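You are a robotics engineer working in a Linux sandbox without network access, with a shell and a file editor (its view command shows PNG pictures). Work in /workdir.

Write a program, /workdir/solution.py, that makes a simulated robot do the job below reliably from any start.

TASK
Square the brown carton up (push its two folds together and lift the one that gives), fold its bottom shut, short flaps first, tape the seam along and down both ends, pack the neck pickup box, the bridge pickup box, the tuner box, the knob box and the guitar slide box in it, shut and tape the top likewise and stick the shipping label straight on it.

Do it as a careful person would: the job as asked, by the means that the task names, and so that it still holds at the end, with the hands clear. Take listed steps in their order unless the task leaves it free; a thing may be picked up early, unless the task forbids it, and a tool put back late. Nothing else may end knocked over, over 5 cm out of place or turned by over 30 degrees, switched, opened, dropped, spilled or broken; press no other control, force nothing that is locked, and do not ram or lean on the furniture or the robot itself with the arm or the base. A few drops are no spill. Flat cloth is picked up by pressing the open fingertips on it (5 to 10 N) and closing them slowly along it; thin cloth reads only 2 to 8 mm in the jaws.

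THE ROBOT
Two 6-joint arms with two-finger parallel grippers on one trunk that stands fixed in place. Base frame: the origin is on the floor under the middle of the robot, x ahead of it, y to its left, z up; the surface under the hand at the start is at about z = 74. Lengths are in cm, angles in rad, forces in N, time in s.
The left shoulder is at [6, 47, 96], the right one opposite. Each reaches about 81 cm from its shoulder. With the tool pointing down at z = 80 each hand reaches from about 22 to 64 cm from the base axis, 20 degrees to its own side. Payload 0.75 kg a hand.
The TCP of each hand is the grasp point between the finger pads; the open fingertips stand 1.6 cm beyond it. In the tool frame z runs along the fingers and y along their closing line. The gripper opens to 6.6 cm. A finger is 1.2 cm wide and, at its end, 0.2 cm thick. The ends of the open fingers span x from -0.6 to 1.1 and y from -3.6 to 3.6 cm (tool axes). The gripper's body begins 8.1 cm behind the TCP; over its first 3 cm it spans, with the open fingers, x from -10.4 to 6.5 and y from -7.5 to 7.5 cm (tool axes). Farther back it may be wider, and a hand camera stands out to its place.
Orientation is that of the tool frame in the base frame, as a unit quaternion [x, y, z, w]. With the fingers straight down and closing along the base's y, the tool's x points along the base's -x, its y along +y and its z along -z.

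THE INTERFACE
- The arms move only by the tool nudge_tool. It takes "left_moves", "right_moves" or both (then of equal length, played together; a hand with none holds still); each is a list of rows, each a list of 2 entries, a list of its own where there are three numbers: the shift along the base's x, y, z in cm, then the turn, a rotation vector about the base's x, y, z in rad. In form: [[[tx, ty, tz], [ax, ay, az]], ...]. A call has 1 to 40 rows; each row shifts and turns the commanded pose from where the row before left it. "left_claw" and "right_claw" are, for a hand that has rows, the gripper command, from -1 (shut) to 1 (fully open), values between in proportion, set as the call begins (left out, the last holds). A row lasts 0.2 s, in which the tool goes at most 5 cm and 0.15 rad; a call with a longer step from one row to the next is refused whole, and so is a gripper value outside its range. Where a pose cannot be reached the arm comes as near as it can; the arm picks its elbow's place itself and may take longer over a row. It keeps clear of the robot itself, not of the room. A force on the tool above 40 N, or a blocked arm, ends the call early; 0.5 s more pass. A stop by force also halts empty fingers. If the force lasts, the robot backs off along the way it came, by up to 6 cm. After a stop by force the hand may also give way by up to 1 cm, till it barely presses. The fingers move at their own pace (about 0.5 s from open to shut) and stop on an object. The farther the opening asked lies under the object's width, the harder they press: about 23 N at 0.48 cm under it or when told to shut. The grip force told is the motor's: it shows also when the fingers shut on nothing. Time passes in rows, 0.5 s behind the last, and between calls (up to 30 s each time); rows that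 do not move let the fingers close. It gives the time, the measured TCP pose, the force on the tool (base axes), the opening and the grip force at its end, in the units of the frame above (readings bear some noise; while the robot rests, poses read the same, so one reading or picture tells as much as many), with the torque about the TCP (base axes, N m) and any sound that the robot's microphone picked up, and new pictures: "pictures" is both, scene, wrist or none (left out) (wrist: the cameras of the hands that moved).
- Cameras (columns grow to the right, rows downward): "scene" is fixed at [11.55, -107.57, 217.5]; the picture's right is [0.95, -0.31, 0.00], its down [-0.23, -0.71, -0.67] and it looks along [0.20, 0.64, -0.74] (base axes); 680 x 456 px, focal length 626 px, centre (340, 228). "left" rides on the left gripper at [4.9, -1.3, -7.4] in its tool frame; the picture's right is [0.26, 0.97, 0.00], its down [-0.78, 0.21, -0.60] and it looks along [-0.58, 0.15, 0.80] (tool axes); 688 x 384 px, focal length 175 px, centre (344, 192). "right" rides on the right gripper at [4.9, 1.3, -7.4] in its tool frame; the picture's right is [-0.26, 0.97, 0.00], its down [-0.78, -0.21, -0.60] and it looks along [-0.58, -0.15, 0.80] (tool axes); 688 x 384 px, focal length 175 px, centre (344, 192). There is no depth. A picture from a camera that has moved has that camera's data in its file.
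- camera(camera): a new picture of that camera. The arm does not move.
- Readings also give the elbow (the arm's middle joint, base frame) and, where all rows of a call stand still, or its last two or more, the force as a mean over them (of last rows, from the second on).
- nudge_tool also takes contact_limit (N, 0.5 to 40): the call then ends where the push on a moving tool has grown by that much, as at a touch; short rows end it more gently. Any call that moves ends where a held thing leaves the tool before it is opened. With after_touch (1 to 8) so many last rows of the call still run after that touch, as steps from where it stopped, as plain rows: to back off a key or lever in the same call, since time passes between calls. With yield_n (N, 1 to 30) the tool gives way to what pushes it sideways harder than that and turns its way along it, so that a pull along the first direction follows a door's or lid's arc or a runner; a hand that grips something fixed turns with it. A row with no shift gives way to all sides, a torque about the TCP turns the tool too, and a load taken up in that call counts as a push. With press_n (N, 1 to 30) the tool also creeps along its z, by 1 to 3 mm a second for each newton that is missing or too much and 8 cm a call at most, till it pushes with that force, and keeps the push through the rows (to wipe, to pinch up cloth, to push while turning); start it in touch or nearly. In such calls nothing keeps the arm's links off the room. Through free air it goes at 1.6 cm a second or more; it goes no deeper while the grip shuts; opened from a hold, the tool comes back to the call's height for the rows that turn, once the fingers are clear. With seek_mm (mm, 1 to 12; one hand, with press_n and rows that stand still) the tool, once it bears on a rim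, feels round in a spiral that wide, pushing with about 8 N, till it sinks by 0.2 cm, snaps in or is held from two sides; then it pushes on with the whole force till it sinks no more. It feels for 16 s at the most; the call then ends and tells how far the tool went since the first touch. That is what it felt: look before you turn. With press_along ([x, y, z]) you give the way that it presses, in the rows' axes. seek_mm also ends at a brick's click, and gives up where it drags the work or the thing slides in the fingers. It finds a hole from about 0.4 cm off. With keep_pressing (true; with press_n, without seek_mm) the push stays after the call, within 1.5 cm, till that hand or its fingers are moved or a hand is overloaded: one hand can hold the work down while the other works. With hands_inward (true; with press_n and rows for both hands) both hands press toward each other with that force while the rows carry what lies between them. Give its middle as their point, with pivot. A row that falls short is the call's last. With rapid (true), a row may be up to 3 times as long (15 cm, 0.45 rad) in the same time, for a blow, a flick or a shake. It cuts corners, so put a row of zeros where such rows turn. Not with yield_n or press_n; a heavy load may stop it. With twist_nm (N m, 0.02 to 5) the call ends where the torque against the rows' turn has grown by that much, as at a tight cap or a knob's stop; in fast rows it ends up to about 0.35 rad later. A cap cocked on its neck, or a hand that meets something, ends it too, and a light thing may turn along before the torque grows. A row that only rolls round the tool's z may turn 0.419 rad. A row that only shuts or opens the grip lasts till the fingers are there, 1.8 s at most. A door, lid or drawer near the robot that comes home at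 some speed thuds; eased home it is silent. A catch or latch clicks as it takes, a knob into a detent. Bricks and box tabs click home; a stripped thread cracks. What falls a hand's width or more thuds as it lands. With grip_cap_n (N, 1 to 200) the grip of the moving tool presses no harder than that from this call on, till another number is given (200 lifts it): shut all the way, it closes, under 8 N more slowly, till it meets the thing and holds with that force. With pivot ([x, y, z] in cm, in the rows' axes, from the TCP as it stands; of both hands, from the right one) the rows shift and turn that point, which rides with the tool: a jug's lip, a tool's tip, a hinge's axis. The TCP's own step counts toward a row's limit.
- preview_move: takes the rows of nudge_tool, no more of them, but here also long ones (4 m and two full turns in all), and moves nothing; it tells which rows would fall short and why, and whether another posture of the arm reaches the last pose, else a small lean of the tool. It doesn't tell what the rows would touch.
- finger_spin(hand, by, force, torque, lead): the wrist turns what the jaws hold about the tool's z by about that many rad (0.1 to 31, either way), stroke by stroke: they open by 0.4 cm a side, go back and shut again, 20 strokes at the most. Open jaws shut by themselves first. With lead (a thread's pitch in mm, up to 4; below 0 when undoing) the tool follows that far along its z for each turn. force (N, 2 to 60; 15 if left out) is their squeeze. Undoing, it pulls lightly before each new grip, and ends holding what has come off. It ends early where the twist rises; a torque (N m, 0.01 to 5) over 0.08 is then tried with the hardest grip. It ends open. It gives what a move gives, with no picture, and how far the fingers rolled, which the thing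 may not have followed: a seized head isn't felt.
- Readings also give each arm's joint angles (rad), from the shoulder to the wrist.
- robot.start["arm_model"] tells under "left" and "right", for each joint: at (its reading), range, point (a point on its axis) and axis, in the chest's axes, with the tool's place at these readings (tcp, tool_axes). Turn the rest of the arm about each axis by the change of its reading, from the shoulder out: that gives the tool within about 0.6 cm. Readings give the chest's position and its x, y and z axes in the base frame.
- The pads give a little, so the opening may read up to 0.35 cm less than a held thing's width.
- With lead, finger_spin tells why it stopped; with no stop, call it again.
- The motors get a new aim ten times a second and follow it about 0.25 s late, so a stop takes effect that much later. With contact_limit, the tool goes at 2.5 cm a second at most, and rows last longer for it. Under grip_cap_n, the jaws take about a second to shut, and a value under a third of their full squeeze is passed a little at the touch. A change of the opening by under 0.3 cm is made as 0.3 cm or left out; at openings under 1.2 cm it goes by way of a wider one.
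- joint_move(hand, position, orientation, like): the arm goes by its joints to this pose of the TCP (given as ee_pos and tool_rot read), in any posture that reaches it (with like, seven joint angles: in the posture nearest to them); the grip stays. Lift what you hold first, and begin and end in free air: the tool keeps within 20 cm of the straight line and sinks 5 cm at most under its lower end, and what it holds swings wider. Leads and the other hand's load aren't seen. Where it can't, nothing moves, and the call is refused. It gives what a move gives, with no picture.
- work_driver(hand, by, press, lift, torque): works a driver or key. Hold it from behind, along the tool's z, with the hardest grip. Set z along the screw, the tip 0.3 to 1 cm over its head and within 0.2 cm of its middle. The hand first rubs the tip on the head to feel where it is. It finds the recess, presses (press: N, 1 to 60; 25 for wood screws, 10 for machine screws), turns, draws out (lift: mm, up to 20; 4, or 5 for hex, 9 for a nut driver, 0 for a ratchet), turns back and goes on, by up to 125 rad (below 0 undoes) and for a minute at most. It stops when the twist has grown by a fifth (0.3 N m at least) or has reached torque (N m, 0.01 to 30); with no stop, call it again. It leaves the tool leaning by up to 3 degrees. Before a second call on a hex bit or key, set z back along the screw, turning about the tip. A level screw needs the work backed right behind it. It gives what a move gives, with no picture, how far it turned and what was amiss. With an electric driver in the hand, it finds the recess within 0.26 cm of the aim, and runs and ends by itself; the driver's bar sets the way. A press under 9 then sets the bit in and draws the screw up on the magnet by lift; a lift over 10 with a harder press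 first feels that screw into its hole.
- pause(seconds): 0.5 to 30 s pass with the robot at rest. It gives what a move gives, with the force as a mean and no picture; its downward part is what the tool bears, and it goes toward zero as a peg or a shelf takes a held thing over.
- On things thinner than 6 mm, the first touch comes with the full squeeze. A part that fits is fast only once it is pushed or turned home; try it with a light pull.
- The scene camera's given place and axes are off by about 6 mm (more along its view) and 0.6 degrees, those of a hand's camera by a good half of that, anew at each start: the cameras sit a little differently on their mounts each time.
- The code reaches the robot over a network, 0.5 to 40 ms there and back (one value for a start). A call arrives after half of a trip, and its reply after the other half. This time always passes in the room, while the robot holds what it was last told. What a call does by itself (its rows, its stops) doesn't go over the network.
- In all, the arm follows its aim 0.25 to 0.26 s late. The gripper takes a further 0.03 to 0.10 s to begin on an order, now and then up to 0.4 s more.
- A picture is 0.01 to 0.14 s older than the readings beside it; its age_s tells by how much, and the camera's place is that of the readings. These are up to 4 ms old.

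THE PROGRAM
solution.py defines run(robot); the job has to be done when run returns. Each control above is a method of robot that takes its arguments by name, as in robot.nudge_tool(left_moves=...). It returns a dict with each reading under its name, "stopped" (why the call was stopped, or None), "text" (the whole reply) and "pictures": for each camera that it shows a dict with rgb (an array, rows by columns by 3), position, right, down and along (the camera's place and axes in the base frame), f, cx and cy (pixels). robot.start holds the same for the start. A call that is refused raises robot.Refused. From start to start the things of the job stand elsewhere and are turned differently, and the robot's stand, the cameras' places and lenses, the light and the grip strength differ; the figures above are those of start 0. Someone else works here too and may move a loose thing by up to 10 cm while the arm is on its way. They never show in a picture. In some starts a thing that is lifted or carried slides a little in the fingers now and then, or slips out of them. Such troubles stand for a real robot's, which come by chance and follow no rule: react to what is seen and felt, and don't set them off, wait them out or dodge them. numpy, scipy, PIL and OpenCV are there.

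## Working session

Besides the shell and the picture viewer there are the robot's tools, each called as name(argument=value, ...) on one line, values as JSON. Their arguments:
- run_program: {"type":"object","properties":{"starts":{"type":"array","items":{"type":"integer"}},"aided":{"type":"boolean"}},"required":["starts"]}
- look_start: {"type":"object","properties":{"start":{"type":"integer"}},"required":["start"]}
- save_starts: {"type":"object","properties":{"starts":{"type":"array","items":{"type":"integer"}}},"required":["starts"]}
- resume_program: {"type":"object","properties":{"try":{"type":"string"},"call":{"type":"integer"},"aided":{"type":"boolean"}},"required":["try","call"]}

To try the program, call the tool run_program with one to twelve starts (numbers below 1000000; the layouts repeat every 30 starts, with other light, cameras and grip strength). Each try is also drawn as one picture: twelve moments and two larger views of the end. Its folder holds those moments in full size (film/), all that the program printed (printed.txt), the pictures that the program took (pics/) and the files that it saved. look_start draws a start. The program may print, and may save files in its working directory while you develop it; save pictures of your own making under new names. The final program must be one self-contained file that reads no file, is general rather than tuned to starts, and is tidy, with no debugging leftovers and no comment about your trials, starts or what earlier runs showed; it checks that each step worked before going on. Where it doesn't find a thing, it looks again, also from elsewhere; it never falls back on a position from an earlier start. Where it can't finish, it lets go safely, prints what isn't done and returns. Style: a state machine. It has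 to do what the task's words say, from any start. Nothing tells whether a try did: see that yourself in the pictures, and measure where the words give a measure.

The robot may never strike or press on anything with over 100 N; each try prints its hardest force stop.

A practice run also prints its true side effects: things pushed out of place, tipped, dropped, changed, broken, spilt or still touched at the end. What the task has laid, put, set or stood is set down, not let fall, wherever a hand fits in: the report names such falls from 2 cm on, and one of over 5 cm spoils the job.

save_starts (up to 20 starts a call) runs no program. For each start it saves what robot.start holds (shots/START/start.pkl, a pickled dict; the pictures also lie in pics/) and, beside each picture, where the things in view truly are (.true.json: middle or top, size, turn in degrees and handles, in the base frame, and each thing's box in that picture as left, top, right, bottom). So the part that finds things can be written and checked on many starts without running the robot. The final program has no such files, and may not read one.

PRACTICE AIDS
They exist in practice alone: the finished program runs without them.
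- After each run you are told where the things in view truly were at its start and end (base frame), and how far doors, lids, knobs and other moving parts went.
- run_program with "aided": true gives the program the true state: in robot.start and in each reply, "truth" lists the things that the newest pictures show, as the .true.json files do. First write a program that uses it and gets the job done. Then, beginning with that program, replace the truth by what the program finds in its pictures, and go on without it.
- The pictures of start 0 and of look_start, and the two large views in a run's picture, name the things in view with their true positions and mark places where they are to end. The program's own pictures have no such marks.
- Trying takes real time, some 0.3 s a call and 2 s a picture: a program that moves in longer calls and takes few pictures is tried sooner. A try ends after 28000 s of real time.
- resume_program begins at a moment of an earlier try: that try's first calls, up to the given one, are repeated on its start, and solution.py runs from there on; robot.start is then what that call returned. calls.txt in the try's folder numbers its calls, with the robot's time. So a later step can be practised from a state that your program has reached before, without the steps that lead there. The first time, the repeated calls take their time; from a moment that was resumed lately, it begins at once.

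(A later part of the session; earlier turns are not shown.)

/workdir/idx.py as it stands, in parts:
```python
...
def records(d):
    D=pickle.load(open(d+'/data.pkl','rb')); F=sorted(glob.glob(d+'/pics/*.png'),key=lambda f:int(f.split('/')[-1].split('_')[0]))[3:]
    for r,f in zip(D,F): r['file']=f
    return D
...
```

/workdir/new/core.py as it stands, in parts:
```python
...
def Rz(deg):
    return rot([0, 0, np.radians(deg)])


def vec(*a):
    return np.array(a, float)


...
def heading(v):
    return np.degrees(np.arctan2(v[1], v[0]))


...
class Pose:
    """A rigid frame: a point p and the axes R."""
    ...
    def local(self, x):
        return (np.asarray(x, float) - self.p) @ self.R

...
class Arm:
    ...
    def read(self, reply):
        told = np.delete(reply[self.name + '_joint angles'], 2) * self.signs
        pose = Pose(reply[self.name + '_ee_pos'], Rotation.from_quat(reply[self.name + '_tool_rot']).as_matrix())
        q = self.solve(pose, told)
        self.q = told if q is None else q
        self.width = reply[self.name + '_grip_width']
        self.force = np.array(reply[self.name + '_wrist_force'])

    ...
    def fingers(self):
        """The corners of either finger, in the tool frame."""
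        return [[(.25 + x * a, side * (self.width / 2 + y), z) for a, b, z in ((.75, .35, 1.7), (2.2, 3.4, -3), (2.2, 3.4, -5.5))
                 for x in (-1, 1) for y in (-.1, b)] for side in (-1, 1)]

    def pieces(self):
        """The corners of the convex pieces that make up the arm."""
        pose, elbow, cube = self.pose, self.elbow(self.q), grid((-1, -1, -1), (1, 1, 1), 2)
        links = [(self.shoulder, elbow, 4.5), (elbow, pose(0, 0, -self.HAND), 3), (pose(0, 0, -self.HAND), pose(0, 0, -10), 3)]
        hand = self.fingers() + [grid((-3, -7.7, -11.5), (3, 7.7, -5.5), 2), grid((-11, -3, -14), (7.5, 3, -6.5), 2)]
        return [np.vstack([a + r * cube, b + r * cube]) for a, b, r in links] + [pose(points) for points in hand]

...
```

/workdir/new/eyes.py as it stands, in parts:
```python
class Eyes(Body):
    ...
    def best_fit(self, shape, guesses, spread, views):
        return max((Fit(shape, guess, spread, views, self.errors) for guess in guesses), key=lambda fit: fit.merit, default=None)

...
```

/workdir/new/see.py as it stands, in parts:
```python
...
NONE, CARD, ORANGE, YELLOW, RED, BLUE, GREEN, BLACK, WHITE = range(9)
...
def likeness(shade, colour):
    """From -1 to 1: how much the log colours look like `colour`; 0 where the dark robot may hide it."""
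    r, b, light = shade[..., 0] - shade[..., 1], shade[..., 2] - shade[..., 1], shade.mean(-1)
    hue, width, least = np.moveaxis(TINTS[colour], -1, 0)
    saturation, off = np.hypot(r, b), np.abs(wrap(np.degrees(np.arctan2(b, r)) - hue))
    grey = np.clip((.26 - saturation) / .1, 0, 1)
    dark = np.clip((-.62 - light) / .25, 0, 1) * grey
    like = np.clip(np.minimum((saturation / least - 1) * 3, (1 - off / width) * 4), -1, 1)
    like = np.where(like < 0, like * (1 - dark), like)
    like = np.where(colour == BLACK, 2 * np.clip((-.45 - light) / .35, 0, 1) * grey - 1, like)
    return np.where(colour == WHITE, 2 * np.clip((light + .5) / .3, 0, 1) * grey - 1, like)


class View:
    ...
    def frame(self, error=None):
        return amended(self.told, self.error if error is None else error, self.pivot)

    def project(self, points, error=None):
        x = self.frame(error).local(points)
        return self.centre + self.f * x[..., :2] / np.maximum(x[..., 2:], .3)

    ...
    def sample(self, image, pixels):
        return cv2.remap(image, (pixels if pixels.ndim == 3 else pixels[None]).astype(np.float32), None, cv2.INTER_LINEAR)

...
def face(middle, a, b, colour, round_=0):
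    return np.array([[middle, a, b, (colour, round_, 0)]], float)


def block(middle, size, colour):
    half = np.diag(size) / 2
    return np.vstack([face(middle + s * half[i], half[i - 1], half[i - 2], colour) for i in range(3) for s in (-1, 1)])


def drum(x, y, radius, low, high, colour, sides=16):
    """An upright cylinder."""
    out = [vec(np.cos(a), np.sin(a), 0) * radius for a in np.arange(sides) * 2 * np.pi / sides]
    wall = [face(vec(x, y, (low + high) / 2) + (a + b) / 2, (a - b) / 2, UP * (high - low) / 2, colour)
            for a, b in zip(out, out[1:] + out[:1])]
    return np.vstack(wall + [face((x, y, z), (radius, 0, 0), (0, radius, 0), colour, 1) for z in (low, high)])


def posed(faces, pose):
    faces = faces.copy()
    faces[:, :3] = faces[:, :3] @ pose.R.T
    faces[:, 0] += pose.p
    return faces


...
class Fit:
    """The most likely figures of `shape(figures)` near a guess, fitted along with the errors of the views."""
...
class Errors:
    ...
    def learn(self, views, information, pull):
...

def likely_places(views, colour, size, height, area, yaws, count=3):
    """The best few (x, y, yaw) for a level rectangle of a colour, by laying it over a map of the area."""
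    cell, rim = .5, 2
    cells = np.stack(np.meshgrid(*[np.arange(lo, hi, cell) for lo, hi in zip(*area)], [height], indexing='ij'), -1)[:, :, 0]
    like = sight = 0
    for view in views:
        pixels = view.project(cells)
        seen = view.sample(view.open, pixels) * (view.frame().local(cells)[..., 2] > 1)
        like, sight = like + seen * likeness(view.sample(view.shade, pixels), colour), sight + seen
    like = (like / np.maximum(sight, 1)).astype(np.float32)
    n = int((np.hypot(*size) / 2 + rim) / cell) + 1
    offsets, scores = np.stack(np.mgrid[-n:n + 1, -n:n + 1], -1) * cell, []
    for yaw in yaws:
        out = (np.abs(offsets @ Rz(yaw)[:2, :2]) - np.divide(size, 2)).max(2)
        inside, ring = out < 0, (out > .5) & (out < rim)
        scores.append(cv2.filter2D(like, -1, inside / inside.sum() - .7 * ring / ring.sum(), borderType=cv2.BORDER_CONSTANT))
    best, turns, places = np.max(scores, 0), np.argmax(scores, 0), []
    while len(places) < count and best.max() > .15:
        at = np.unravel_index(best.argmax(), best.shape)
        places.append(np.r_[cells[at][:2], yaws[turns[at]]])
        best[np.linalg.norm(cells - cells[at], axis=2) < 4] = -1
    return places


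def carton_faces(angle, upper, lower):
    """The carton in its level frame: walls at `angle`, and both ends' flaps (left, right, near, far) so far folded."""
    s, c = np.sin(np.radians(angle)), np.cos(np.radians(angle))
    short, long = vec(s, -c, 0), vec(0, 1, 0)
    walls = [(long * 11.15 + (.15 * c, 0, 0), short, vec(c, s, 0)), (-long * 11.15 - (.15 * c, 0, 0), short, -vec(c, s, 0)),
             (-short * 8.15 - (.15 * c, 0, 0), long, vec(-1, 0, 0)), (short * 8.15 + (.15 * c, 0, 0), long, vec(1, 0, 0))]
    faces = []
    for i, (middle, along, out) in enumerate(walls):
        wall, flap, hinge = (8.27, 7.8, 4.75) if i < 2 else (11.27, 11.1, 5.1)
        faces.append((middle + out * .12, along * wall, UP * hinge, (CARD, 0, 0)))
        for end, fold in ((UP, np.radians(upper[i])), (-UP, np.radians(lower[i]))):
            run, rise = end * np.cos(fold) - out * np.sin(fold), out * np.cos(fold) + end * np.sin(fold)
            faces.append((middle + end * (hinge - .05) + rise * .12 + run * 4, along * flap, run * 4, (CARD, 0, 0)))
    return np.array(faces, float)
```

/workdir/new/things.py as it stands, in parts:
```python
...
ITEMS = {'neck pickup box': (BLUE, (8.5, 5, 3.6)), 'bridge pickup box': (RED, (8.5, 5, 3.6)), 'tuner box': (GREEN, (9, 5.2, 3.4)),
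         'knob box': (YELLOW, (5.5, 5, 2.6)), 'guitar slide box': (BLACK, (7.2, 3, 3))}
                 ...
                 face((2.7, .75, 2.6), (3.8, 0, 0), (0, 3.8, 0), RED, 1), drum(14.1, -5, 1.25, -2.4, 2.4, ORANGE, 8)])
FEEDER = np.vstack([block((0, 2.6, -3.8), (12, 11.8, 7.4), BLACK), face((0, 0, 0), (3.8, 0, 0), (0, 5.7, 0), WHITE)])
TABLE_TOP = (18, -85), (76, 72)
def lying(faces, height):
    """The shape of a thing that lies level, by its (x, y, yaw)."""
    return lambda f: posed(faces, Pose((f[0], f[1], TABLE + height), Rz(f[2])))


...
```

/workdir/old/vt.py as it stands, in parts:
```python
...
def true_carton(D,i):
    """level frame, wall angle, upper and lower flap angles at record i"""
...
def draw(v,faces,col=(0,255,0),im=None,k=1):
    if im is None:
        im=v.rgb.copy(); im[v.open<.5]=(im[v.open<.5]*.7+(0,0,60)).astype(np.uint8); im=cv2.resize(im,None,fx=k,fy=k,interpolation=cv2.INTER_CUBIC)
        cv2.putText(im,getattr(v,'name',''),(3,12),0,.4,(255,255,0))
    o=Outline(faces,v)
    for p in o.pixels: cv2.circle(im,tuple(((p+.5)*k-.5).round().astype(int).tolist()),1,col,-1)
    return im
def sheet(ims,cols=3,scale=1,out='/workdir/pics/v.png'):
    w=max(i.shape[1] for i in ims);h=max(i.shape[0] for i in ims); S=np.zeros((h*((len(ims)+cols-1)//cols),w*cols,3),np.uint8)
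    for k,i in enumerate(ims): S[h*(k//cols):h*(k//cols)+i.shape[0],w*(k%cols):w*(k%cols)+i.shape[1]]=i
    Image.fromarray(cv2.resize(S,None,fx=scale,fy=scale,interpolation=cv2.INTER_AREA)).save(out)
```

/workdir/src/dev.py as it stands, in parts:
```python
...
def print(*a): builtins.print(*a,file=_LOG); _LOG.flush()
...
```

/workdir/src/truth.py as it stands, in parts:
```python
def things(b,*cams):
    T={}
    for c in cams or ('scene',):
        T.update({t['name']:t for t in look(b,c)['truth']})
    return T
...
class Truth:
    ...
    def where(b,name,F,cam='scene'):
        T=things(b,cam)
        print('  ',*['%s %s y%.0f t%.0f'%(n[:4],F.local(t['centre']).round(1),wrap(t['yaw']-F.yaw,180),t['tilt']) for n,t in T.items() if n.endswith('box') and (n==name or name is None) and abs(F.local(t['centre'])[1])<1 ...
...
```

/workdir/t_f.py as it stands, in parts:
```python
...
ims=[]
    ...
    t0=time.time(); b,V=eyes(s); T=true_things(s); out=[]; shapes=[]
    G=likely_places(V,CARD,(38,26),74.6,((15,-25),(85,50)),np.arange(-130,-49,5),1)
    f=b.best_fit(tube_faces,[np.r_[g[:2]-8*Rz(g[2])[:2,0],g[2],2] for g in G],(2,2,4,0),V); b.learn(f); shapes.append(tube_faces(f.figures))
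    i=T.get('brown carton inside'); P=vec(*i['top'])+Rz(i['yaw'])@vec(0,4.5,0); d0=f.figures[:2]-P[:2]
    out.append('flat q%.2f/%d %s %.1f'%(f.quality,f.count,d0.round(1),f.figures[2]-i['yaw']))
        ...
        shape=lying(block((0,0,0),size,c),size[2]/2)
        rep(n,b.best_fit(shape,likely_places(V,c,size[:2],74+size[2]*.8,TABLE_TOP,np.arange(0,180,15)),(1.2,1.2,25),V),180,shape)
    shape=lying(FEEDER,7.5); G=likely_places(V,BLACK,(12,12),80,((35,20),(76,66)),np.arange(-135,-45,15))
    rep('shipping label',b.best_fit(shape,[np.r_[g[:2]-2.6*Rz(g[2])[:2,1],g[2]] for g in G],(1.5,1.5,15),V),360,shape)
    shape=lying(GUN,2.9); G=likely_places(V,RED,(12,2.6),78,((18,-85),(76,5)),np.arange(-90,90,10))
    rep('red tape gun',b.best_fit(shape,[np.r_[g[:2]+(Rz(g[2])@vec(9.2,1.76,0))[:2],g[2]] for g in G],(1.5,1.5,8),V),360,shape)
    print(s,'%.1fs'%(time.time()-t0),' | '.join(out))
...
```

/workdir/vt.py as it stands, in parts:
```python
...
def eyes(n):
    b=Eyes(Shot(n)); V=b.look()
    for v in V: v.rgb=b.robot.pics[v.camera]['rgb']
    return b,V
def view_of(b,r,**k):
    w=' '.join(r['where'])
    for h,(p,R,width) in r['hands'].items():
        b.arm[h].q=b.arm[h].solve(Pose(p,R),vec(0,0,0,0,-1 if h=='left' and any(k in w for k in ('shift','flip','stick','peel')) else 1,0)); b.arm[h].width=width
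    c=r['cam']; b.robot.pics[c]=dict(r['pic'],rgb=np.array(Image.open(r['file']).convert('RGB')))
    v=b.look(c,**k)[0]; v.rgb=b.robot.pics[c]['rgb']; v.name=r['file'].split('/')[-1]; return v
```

View /workdir/pics/v.png

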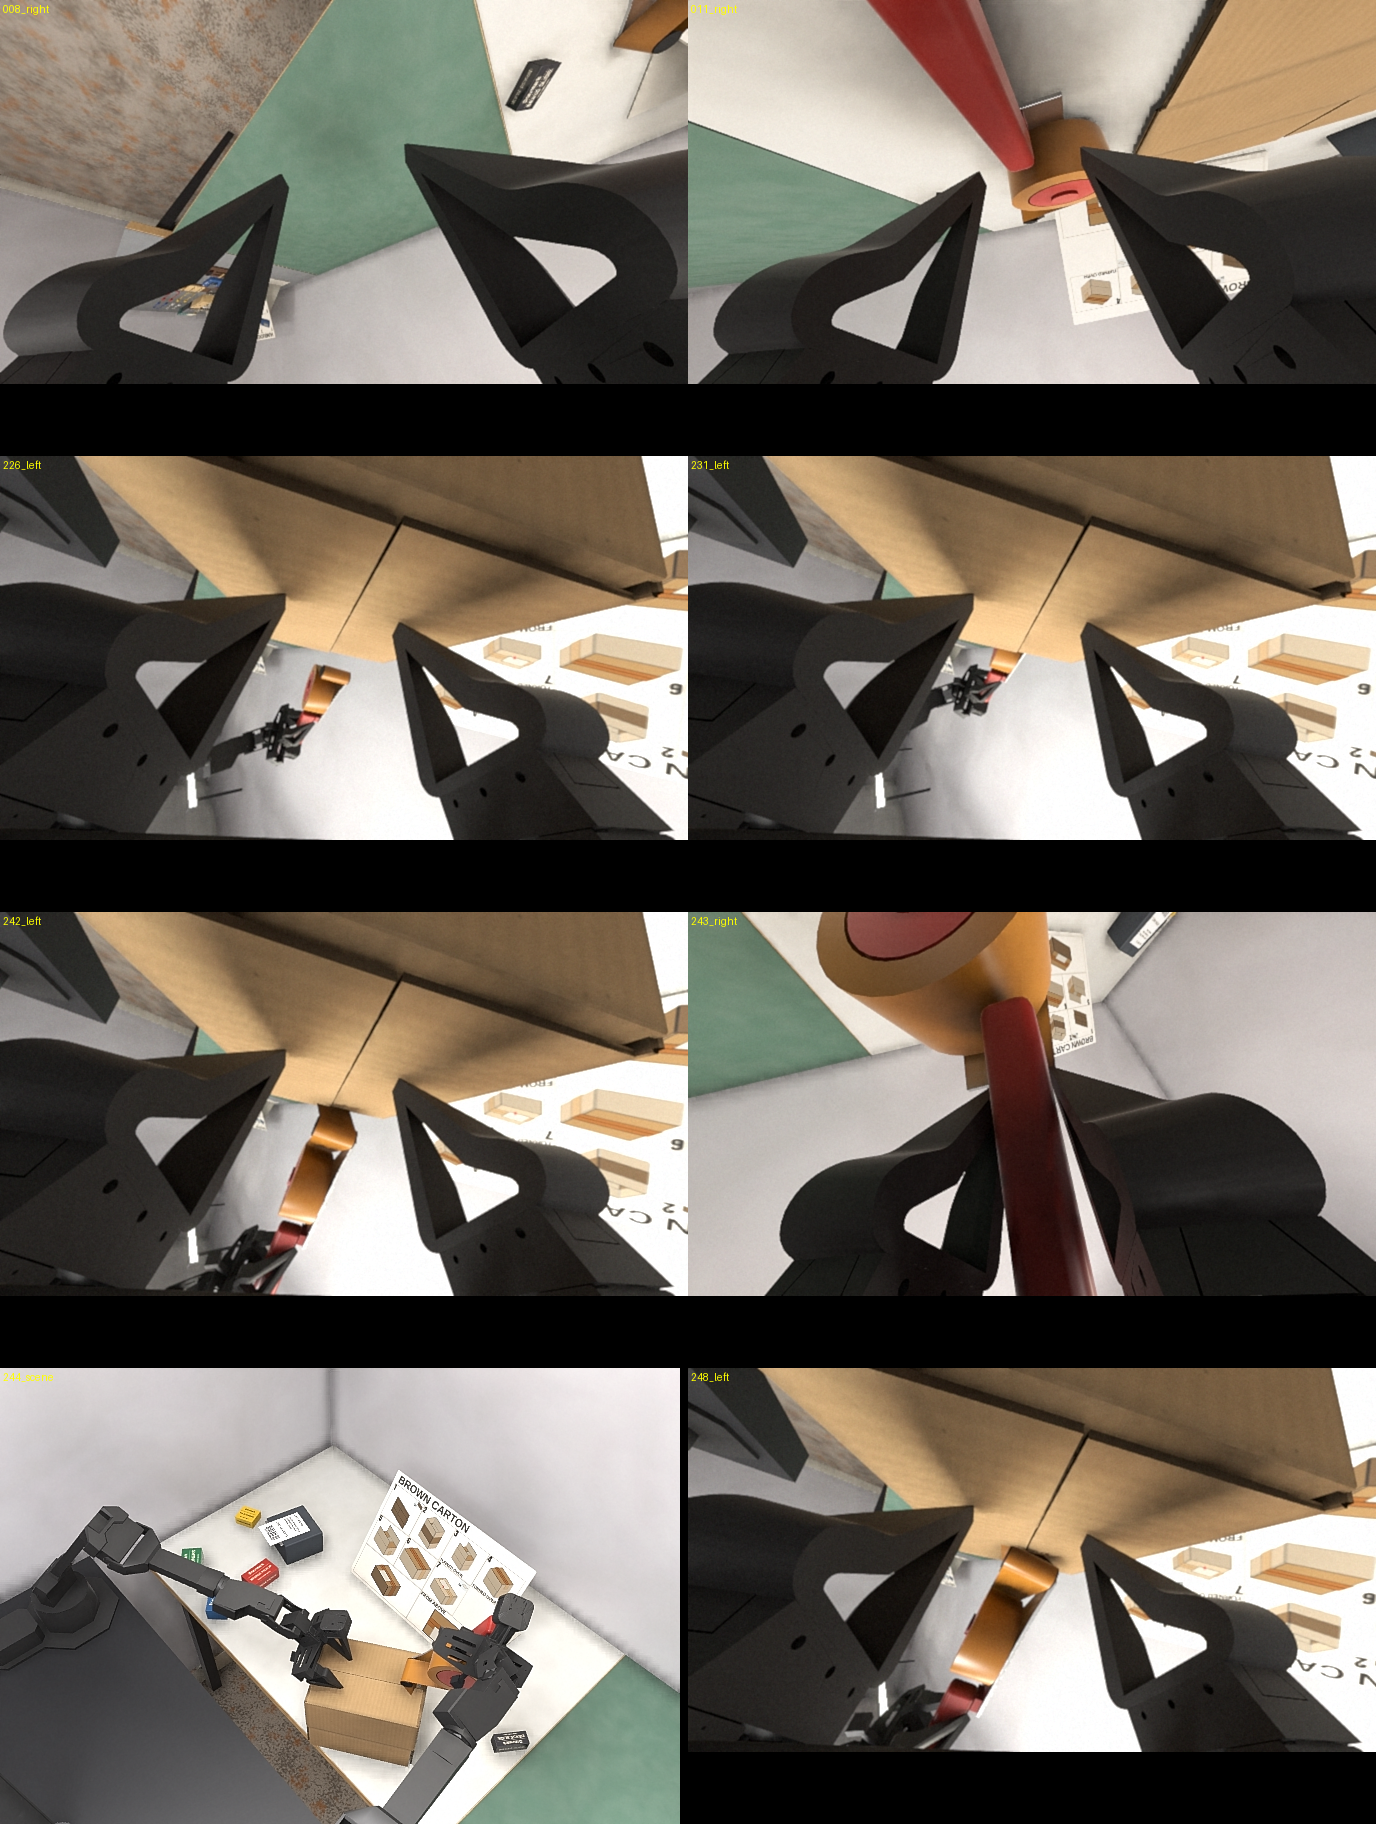

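```bash
cd /workdir && cat tab.py | head -20; sed -i "s/i=T.get('brown carton inside'); P=vec(\*i\['top'\])+Rz(i\['yaw'\])@vec(0,4.5,0);/i=T.get('brown carton inside') or T['brown carton']; P=vec(*i['top'])+Rz(i['yaw'])@vec(0,4.5,0) if 'top' in i else vec(*i['centre']);/" t_f.py; python3 t_f.py 0 1 4 5 >/dev/null; cp pics/v.png pics/w.png
```

```text
import json,pickle,numpy as np
def things(s):
    T={}
    for c in ('scene','left','right'):
        for t in json.load(open(f'shots/{s}/pics/000_{c}.true.json'))['things']:
            T.setdefault(t['name'],t)
    return T
if __name__=='__main__':
    names=set()
    for s in range(30):
        T=things(s); names|=set(T)
    print(names)
    for n in ['brown carton inside','red tape gun','shipping label','neck pickup box','bridge pickup box','tuner box','knob box','guitar slide box']:
        print(n)
        for s in range(30):
            t=things(s).get(n)
            if t: print('  ',s,t.get('centre',t.get('top')),t['size'],t['yaw'],t.get('handles',''), end=';' if s%2==0 else '\n')
            else: print('  ',s,None)
```

View /workdir/pics/w.png

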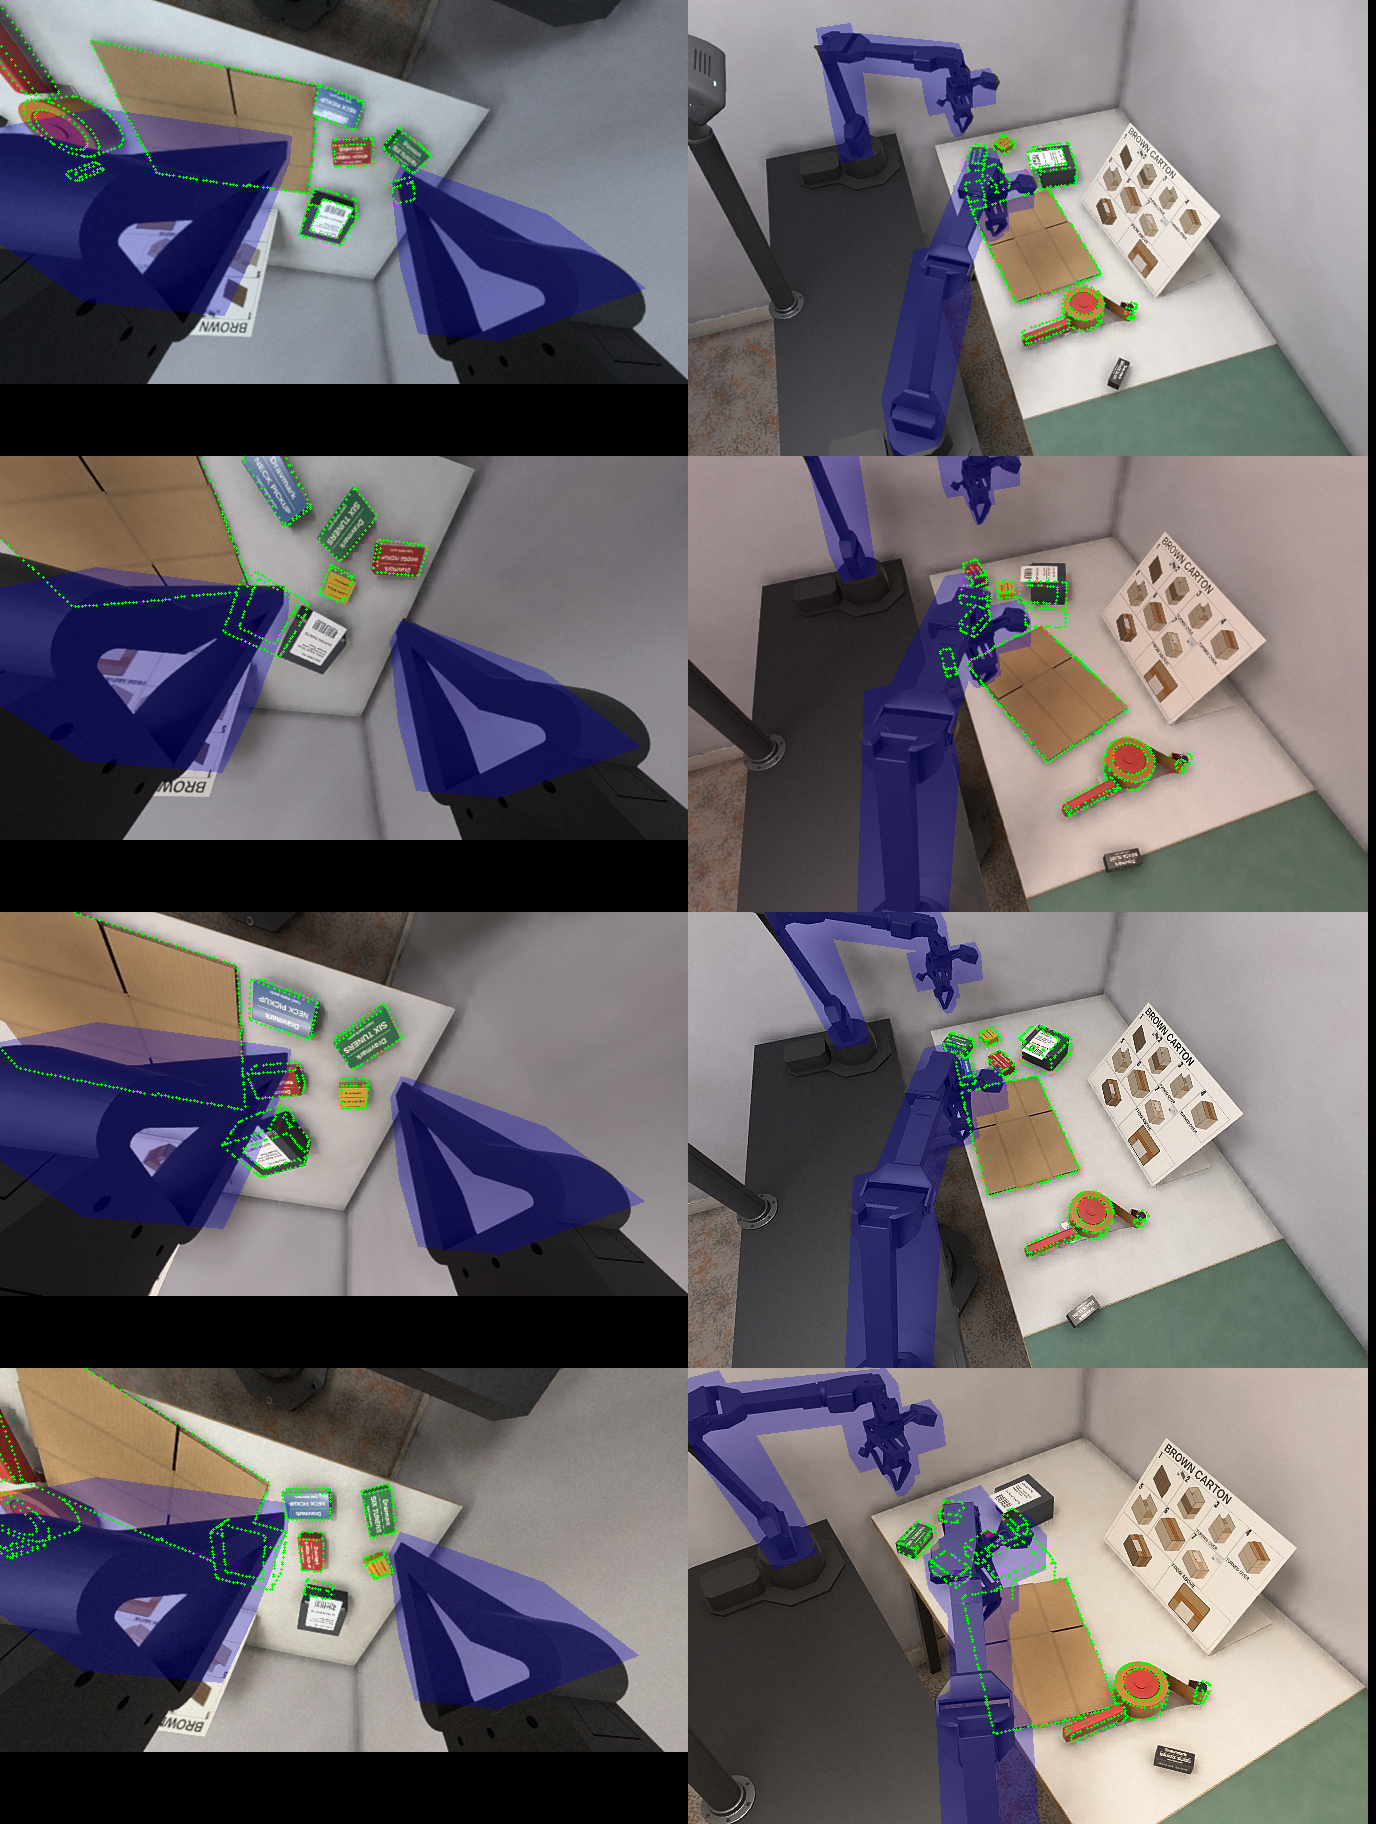

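```bash
cd /workdir && python3 - <<'EOF'
s=open('new/see.py').read()
a=s.index('def likely_places'); b=s.index('def carton_faces')
s=s[:a]+'''def likely_places(views, colour, patches, height, area, yaws, count=3):
    """The best few (x, y, yaw) for a level pattern, found by laying it over a map of the area in each view.

    The pattern is made of rectangles (x, y, length, width, weight), the later ones over the earlier.
    """
    cell, patches = .5, np.array(patches, float)
    cells = np.stack(np.meshgrid(*[np.arange(lo - 8, hi + 8, cell) for lo, hi in zip(*area)], [height], indexing='ij'), -1)[:, :, 0]
    n = int(np.hypot(*(np.abs(patches[:, :2]) + patches[:, 2:4] / 2).max(0)) / cell) + 1
    offsets, stencils = np.stack(np.mgrid[-n:n + 1, -n:n + 1], -1) * cell, []
    for yaw in yaws:
        within = (np.abs((offsets @ Rz(yaw)[:2, :2])[:, :, None] - patches[:, :2]) < patches[:, 2:4] / 2).all(3)
        owner = (within * np.arange(1, len(patches) + 1)).max(2)
        stencils.append(sum(weight * (owner == i + 1) / (owner == i + 1).sum() for i, weight in enumerate(patches[:, 4])))
    scores, sight = 0, .3
    for view in views:
        pixels = view.project(cells)
        seen = view.sample(view.open, pixels) * (view.frame().local(cells)[..., 2] > 1)
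        like = (seen * likeness(view.sample(view.shade, pixels), colour)).astype(np.float32)
        scores += np.array([cv2.dilate(cv2.filter2D(like, -1, stencil), np.ones((3, 3))) for stencil in stencils])
        sight += cv2.blur(seen.astype(np.float32), (n, n))
    best, turns, places = cv2.blur(scores.max(0) / sight, (3, 3)), scores.argmax(0), []
    best *= ((cells[..., :2] > area[0]) & (cells[..., :2] < area[1])).all(2)
    while len(places) < count and best.max() > .15:
        at = np.unravel_index(best.argmax(), best.shape)
        places.append(np.r_[cells[at][:2], yaws[turns[at]]])
        best[np.linalg.norm(cells - cells[at], axis=2) < 4] = -1
    return places


def ringed(length, width, x=0., y=0.):
    """The pattern of a rectangle that stands out from what is round it."""
    return [(x, y, length + 5, width + 5, -.7), (x, y, length + 1, width + 1, 0), (x, y, length, width, 1)]


'''+s[b:]
s=s.replace("like = np.where(colour == BLACK, 2 * np.clip((-.45 - light) / .35, 0, 1) * grey - 1, like)","like = np.where(colour == BLACK, 2 * np.clip((-.25 - light) / .35, 0, 1) * grey - 1, like)")
open('new/see.py','w').write(s)
s=open('new/core.py').read()
a=s.index('        return [[(.25 + x * a'); b=s.index('    def pieces')
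s=s[:a]+'''        sections = (.7, .7, .35, 1.7), (1.9, 1.2, 3, -3), (2.3, 1.6, 4, -7)
        return [[(.25 + x * half, side * (self.width / 2 + y), z) for inner, outer, thick, z in sections
                 for half, y in ((inner, -.1), (outer, thick)) for x in (-1, 1)] for side in (-1, 1)]

'''+s[b:]
open('new/core.py','w').write(s)
s=open('t_f.py').read()
s=s.replace("(38,26),74.6,((15,-25),(85,50))","ringed(38,26,8),74.6,((20,-15),(72,45))").replace("np.r_[g[:2]-8*Rz(g[2])[:2,0],g[2],2]","np.r_[g,2]")
s=s.replace("size[:2],74+size[2]*.8,TABLE_TOP","ringed(*size[:2]),74+size[2]*.8,((24,-75),(76,0)) if c==BLACK else ((22,0),(76,70))")
s=s.replace("(12,12),80,","[(0,2.6,17,17,-.2),(0,2.6,12,11.8,1),(0,0,7.6,11.4,-.8)],81.5,").replace("[np.r_[g[:2]-2.6*Rz(g[2])[:2,1],g[2]] for g in G]","G")
s=s.replace("(12,2.6),78,((18,-85),(76,5))","ringed(12,2.6,-9.2,-1.76),78,((25,-80),(76,0))").replace("[np.r_[g[:2]+(Rz(g[2])@vec(9.2,1.76,0))[:2],g[2]] for g in G]","G")
open('t_f.py','w').write(s)
EOF
python3 t_f.py
cat > t_g.py <<'EOF'
exec(open('vt.py').read())
def gun(p):
    return np.vstack([block(((p[0]+p[1])/2,p[2],(p[4]+p[5])/2),(p[1]-p[0],p[3],p[5]-p[4]),RED),drum(p[6],p[7],p[8],p[9],p[10],ORANGE),face((p[6],p[7],p[12]),(p[11],0,0),(0,p[11],0),RED,1),drum(p[13],p[14],p[15],-2.4,2.4,ORANGE,8)])
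p0=vec(-15.35,-3,-1.76,2.4,-1.5,1.5,2.7,.75,5.5,-2.4,2.4,3.8,2.6,14.1,-5,1.25); R=[];ims=[]
for run,s in ((106,21),(106,15),(108,3),(108,8),(108,29),(108,6),(108,12),(108,16)):
    b,V=eyes(s); D=records(f'runs/{run}_start{s}')
    G=[r for r in D if r['time']<12 and r['where'] and 'take_gun' in r['where'][0]]; G=G[-2:]
    t=[t for r in G for t in r['truth'] if t['name']=='red tape gun'][0]; P=Pose(t['centre'],Rz(t['yaw']))
    tc=true_carton(D,0); W=[view_of(b,r) for r in G]
    f=Fit(lambda x:posed(carton_faces(*tc[1:]),tc[0]),[],[],V,b.errors); b.learn(f)
    f=Fit(lambda x:np.vstack([posed(gun(x),P),posed(carton_faces(*tc[1:]),tc[0])]),p0,np.ones(16)*.3,V+W,b.errors); R.append(f.figures); print('%.2f'%f.quality,f.figures)
    ims.append(draw(W[-1],posed(gun(f.figures),P)))
print(np.median(R,0)); sheet(ims[:4],2)
EOF
python3 t_g.py
```

```text
0 1.5s flat q0.82/307 [-0.2 -0.5] -0.5 | neck q0.63/85 0.4 -1 | brid q0.70/94 0.7 -1 | tune q0.73/50 0.4 0 | knob q0.44/34 0.6 4 | guit q0.37/58 44.6 46 | ship q0.74/160 0.1 -0 | red  q0.67/344 0.9 -1
1 1.4s flat q0.77/265 [-0.7 -0.8] -0.5 | neck q0.55/91 1.0 -1 | brid q0.68/73 1.1 1 | tune q0.57/81 1.2 3 | knob q0.56/73 1.5 1 | guit q0.42/58 0.2 1 | ship q0.70/178 1.6 4 | red  q0.64/191 ?
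2 1.5s flat q0.86/237 [-0.7 -0.5] -0.5 | neck q0.75/124 0.6 -1 | brid q0.67/91 0.6 -1 | tune q0.73/106 0.9 -0 | knob q0.45/70 0.6 -87 | guit q0.58/53 0.3 2 | ship q0.77/104 0.6 -2 | red  q0.52/230 ?
3 1.5s flat q0.83/271 [-0.6 -0.7] -0.6 | neck q0.76/97 0.3 -1 | brid q0.67/41 0.4 0 | tune q0.76/99 1.0 -0 | knob q0.71/75 0.7 1 | guit q0.62/49 0.5 -1 | ship q0.80/123 0.3 -1 | red  q0.66/311 ?
4 1.5s flat q0.87/259 [-0.7  1. ] -0.3 | neck q0.61/122 0.5 -3 | brid q0.72/45 0.3 -2 | tune q0.60/92 0.7 0 | knob q0.58/76 0.5 88 | guit q0.18/26 22.4 -81 | ship q0.74/160 0.6 -0 | red  q0.68/174 ?
5 1.6s flat q0.74/256 [0.4 1. ] 0.3 | neck q0.60/95 0.4 -1 | brid q0.73/75 0.4 -1 | tune q0.79/122 0.4 1 | knob q0.73/68 0.9 1 | guit q0.67/42 0.8 0 | ship q0.83/149 0.4 0 | red  q0.65/380 1.1 -0
0.75 [-15.2   -2.54  -2.03   1.96  -1.06   1.82   3.55   0.62   5.36  -2.48   2.69   3.8    2.6   13.76  -5.02   1.54]
0.72 [-15.32  -2.92  -2.2    2.1   -1.33   1.49   3.52   0.48   5.42  -2.36   2.55   3.8    2.6   14.05  -5.49   1.24]
0.74 [-15.19  -2.36  -2.04   1.99  -1.14   1.68   3.64   0.66   5.36  -2.35   2.57   3.75   2.52  13.89  -5.15   1.33]
0.67 [-15.2   -2.82  -2.09   2.05  -1.31   1.66   3.44   0.51   5.42  -2.38   2.7    3.8    2.6   13.84  -5.19   1.57]
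0.76 [-15.25  -2.52  -1.94   1.95  -1.23   1.73   3.41   0.73   5.27  -2.38   2.61   3.76   2.61  13.74  -4.97   1.34]
0.75 [-15.23  -2.66  -1.79   1.91  -1.23   1.9    3.33   0.87   5.29  -2.21   2.72   3.8    2.6   13.78  -4.87   1.33]
0.67 [-15.4   -2.66  -2.03   2.05  -1.06   1.82   3.38   0.66   5.34  -2.3    2.68   3.77   2.67  13.75  -5.07   1.34]
0.74 [-15.26  -2.47  -2.01   1.94  -1.21   1.68   3.49   0.62   5.36  -2.49   2.58   3.81   2.55  13.81  -5.21   1.46]
[-15.24  -2.6   -2.03   1.98  -1.22   1.7    3.47   0.64   5.36  -2.37   2.64   3.8    2.6   13.8   -5.11   1.34]Traceback (most recent call last):
  File "/workdir/t_f.py", line 7, in <module>
    i=T.get('brown carton inside') or T['brown carton']; P=vec(*i['top'])+Rz(i['yaw'])@vec(0,4.5,0) if 'top' in i else vec(*i['centre']); d0=f.figures[:2]-P[:2]
                                      ~^^^^^^^^^^^^^^^^
KeyError: 'brown carton'
```

View /workdir/pics/v.png

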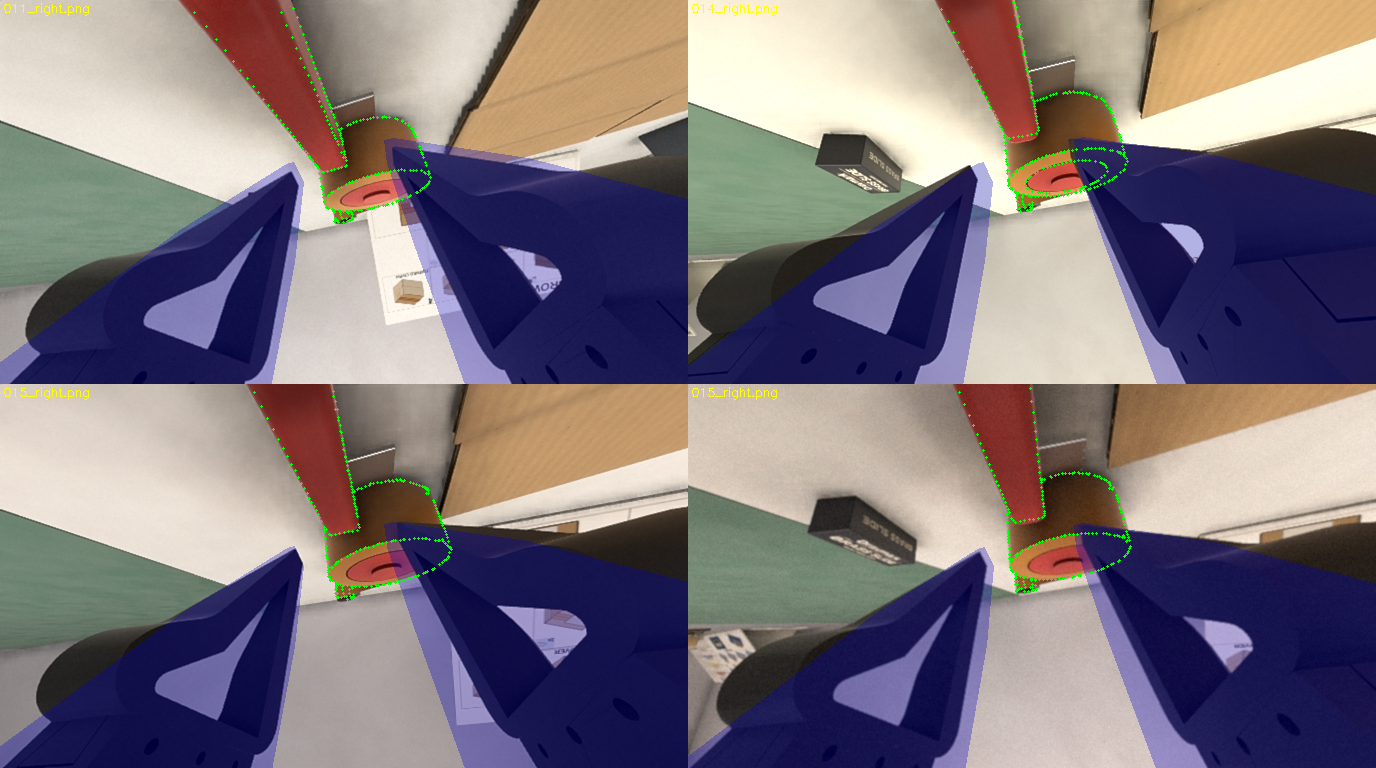

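```bash
cd /workdir && python3 - <<'EOF'
s=open('new/core.py').read()
s=s.replace("(1.9, 1.2, 3, -3), (2.3, 1.6, 4, -7)","(1.9, 1.4, 4, -3), (2.3, 1.6, 4.5, -6.5)"); open('new/core.py','w').write(s)
s=open('new/things.py').read()
a=s.index('GUN ='); b=s.index('FEEDER =')
s=s[:a]+'''GUN = np.vstack([block((-8.95, -1.8, .1), (12.7, 2.1, 2.9), RED), drum(3.5, .72, 5.45, -2.35, 2.55, ORANGE),
                 face((3.5, .72, 2.6), (3.8, 0, 0), (0, 3.8, 0), RED, 1), drum(13.9, -5, 1.3, -2.35, 2.5, ORANGE, 8)])
'''+s[b:]
open('new/things.py','w').write(s)
s=open('t_f.py').read()
s=s.replace("i=T.get('brown carton inside') or T['brown carton']; P=vec(*i['top'])+Rz(i['yaw'])@vec(0,4.5,0) if 'top' in i else vec(*i['centre']);","F=true_carton([dict(time=0,truth=list(T.values()))],0)[0]; i=dict(yaw=heading(-F.R[:,1])); P=F(0,8.15,0);")
open('t_f.py','w').write(s)
EOF
cat > t_h.py <<'EOF'
exec(open('vt.py').read())
ims=[]
for s in range(30):
    b,V=eyes(s); T=true_things(s); t=T.get('guitar slide box')
    if not t: continue
    G=likely_places(V,CARD,ringed(38,26,8),74.6,((20,-15),(72,45)),np.arange(-130,-49,5),1)
    f=b.best_fit(tube_faces,[np.r_[g,2] for g in G],(2,2,4,0),V); b.learn(f)
    c,size=ITEMS['guitar slide box']; shape=lying(block((0,0,0),size,c),size[2]/2)
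    G=likely_places(V,c,ringed(*size[:2]),74+size[2]*.6,((24,-75),(76,0)),np.arange(0,180,15),4)
    Fs=[Fit(shape,g,(1.2,1.2,25),V,b.errors) for g in G]
    print(s,t['centre'][:2],*['| %s %s m%.1f q%.2f/%d'%('OK' if np.linalg.norm(f.figures[:2]-t['centre'][:2])<3 else '',f.figures[:2].round(),f.merit,f.quality,f.count) for f in Fs])
    v=V[2]; p=v.project(vec(*t['centre'])).astype(int); ims.append(cv2.resize(np.pad(v.rgb,((30,30),(30,30),(0,0)))[p[1]:p[1]+60,p[0]:p[0]+60],None,fx=2,fy=2))
sheet(ims,10)
EOF
python3 t_h.py
```

```text
0 [56.1, -40.3] |  [ 50. -66.] m-0.3 q0.26/21 |  [28. -6.] m0.9 q0.36/56 |  [26.  0.] m0.4 q0.36/32 |  [ 28. -71.] m-0.2 q0.21/22
1 [45.6, -43.9] |  [ 45. -59.] m-0.5 q0.23/30 |  [ 43. -47.] m-0.0 q0.28/55 |  [ 49. -68.] m-0.3 q0.20/23 |  [ 47. -62.] m0.2 q0.25/23
2 [44.0, -39.6] | OK [ 44. -40.] m5.4 q0.59/47 |  [ 41. -25.] m-1.7 q0.10/22 |  [ 27. -41.] m-0.6 q0.22/35 |  [ 27. -22.] m-0.1 q0.24/34
3 [44.0, -39.5] | OK [ 43. -40.] m5.5 q0.60/42 |  [ 27. -29.] m-1.5 q0.22/58 |  [27. -7.] m0.3 q0.26/33 |  [ 26. -32.] m-3.2 q0.19/64
4 [44.2, -43.6] |  [ 49. -62.] m-0.1 q0.26/21 |  [27. -5.] m-2.2 q0.24/70 |  [ 26. -56.] m-1.9 q0.18/28 |  [ 50. -66.] m-0.2 q0.19/15
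5 [53.3, -31.3] | OK [ 53. -30.] m8.0 q0.66/41 |  [ 27. -25.] m-1.7 q0.28/48 |  [ 52. -75.] m0.1 q0.20/11 |  [ 28. -29.] m-2.3 q0.16/47
6 [41.9, -28.6] |  [ 49. -72.] m-0.0 q0.26/17 |  [ 49. -68.] m-1.4 q0.20/10 | OK [ 42. -29.] m5.9 q0.60/34 |  [ 46. -46.] m0.0 q0.00/0
7 [56.0, -43.1] |  [ 25. -64.] m-0.5 q0.19/23 |  [ 55. -75.] m0.5 q0.27/12 | OK [ 56. -43.] m5.4 q0.52/44 |  [28. -6.] m-3.8 q0.17/79
8 [43.1, -33.6] |  [ 43. -15.] m-0.6 q-0.01/5 |  [ 43. -19.] m-0.1 q0.00/1 |  [ 39. -12.] m-1.4 q0.07/16 | OK [ 42. -32.] m7.6 q0.60/50
9 [45.7, -43.9] | OK [ 45. -44.] m9.8 q0.56/84 |  [ 52. -27.] m0.2 q0.29/42 |  [ 56. -60.] m-0.4 q0.03/4 |  [ 57. -28.] m-0.1 q0.25/42
10 [43.3, -41.9] |  [ 30. -37.] m0.0 q0.00/0 |  [ 54. -47.] m0.4 q0.25/13 |  [ 58. -48.] m0.7 q0.28/14 |  [ 27. -49.] m-0.2 q0.23/29
11 [52.8, -38.6] | OK [ 52. -39.] m7.3 q0.63/43 |  [ 57. -65.] m-0.0 q0.29/17 |  [ 57. -69.] m0.6 q0.28/20 |  [ 26. -50.] m-0.0 q0.31/28
12 [57.4, -33.6] |  [ 40. -61.] m-0.1 q0.31/17 |  [ 27. -72.] m-0.1 q0.23/21 |  [ 40. -65.] m-0.2 q0.23/23 |  [ 41. -43.] m0.2 q0.12/2
13 [62.1, -40.9] | OK [ 62. -42.] m3.1 q0.49/32 |  [ 39. -34.] m-1.6 q0.19/33 |  [ 42. -75.] m-0.5 q0.19/22 | OK [ 61. -38.] m-0.0 q0.26/24
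14 [35.6, -31.2] | OK [ 36. -32.] m4.8 q0.58/68 |  [ 61. -23.] m1.8 q0.38/35 |  [ 24. -61.] m-0.3 q0.19/16 |  [ 49. -67.] m0.8 q0.28/9
15 [57.9, -41.3] |  [ 41. -22.] m0.8 q0.27/2 |  [ 54. -29.] m0.1 q0.15/3 |  [ 52. -25.] m1.1 q0.39/21 |  [ 43. -26.] m1.2 q0.36/5
16 [51.8, -40.8] | OK [ 52. -41.] m6.5 q0.57/44 |  [ 54. -24.] m-2.0 q0.22/57 |  [24. -5.] m0.4 q0.31/74 |  [24. -8.] m1.2 q0.33/76
17 [45.1, -36.7] | OK [ 44. -37.] m5.3 q0.56/38 |  [ 47. -66.] m1.3 q0.35/16 |  [ 59. -27.] m-0.2 q0.27/34 |  [27. -0.] m0.1 q0.29/61
18 [34.6, -42.4] |  [40. -6.] m-0.5 q0.00/4 |  [ 56. -23.] m-0.4 q0.19/13 |  [ 46. -15.] m-0.1 q0.18/11 |  [36. -5.] m-0.1 q0.00/1
19 [55.4, -41.5] | OK [ 55. -41.] m3.5 q0.47/34 |  [ 28. -29.] m-0.3 q0.23/38 |  [ 28. -23.] m0.3 q0.27/39 |  [ 28. -33.] m-0.2 q0.25/44
20 [44.0, -37.3] |  [ 24. -68.] m-0.3 q0.21/16 |  [24. -3.] m-0.3 q0.29/74 |  [ 46. -52.] m0.0 q0.00/0 |  [ 24. -64.] m-0.4 q0.20/23
21 [60.7, -40.1] | OK [ 61. -39.] m6.8 q0.62/41 |  [26. -2.] m-1.3 q0.23/51 |  [ 29. -60.] m0.1 q0.29/20 |  [ 29. -22.] m1.7 q0.34/41
22 [48.9, -36.6] | OK [ 49. -36.] m11.4 q0.65/71 |  [ 30. -37.] m0.0 q0.00/0 |  [ 25. -31.] m0.5 q0.29/26 |  [ 27. -23.] m1.4 q0.33/39
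23 [40.6, -31.4] | OK [ 41. -31.] m8.9 q0.61/63 |  [ 49. -69.] m1.4 q0.38/11 |  [ 48. -65.] m0.7 q0.29/14 |  [ 24. -68.] m-0.3 q0.22/19
24 [52.2, -35.2] | OK [ 52. -34.] m6.8 q0.61/41 |  [ 28. -12.] m2.4 q0.37/66 |  [ 52. -64.] m-0.5 q0.27/15 |  [ 52. -67.] m-0.4 q0.23/20
25 [51.6, -41.8] |  [ 52. -73.] m0.3 q0.30/17 | OK [ 51. -42.] m5.4 q0.56/39 |  [ 60. -29.] m-2.3 q0.16/41 |  [ 52. -70.] m-0.7 q0.30/11
26 [54.3, -37.8] | OK [ 54. -37.] m5.1 q0.60/31 |  [24. -6.] m1.2 q0.35/34 |  [ 24. -11.] m-1.0 q0.26/45 |  [ 26. -64.] m-0.7 q-0.00/6
27 [55.8, -34.4] | OK [ 55. -35.] m6.8 q0.64/36 |  [ 40. -53.] m-0.0 q0.31/22 |  [ 40. -56.] m-0.7 q0.23/27 |  [ 29. -72.] m0.9 q0.33/26
28 [32.2, -37.7] | OK [ 32. -37.] m10.4 q0.62/75 |  [ 51. -75.] m1.1 q0.33/17 |  [ 50. -71.] m0.2 q0.25/8 |  [ 48. -54.] m0.0 q0.00/0
29 [53.2, -39.3] |  [ 41. -51.] m-0.0 q0.31/14 |  [ 41. -55.] m1.0 q0.34/23 |  [ 41. -59.] m-0.1 q0.23/21 |  [ 46. -74.] m-0.5 q0.20/16
```

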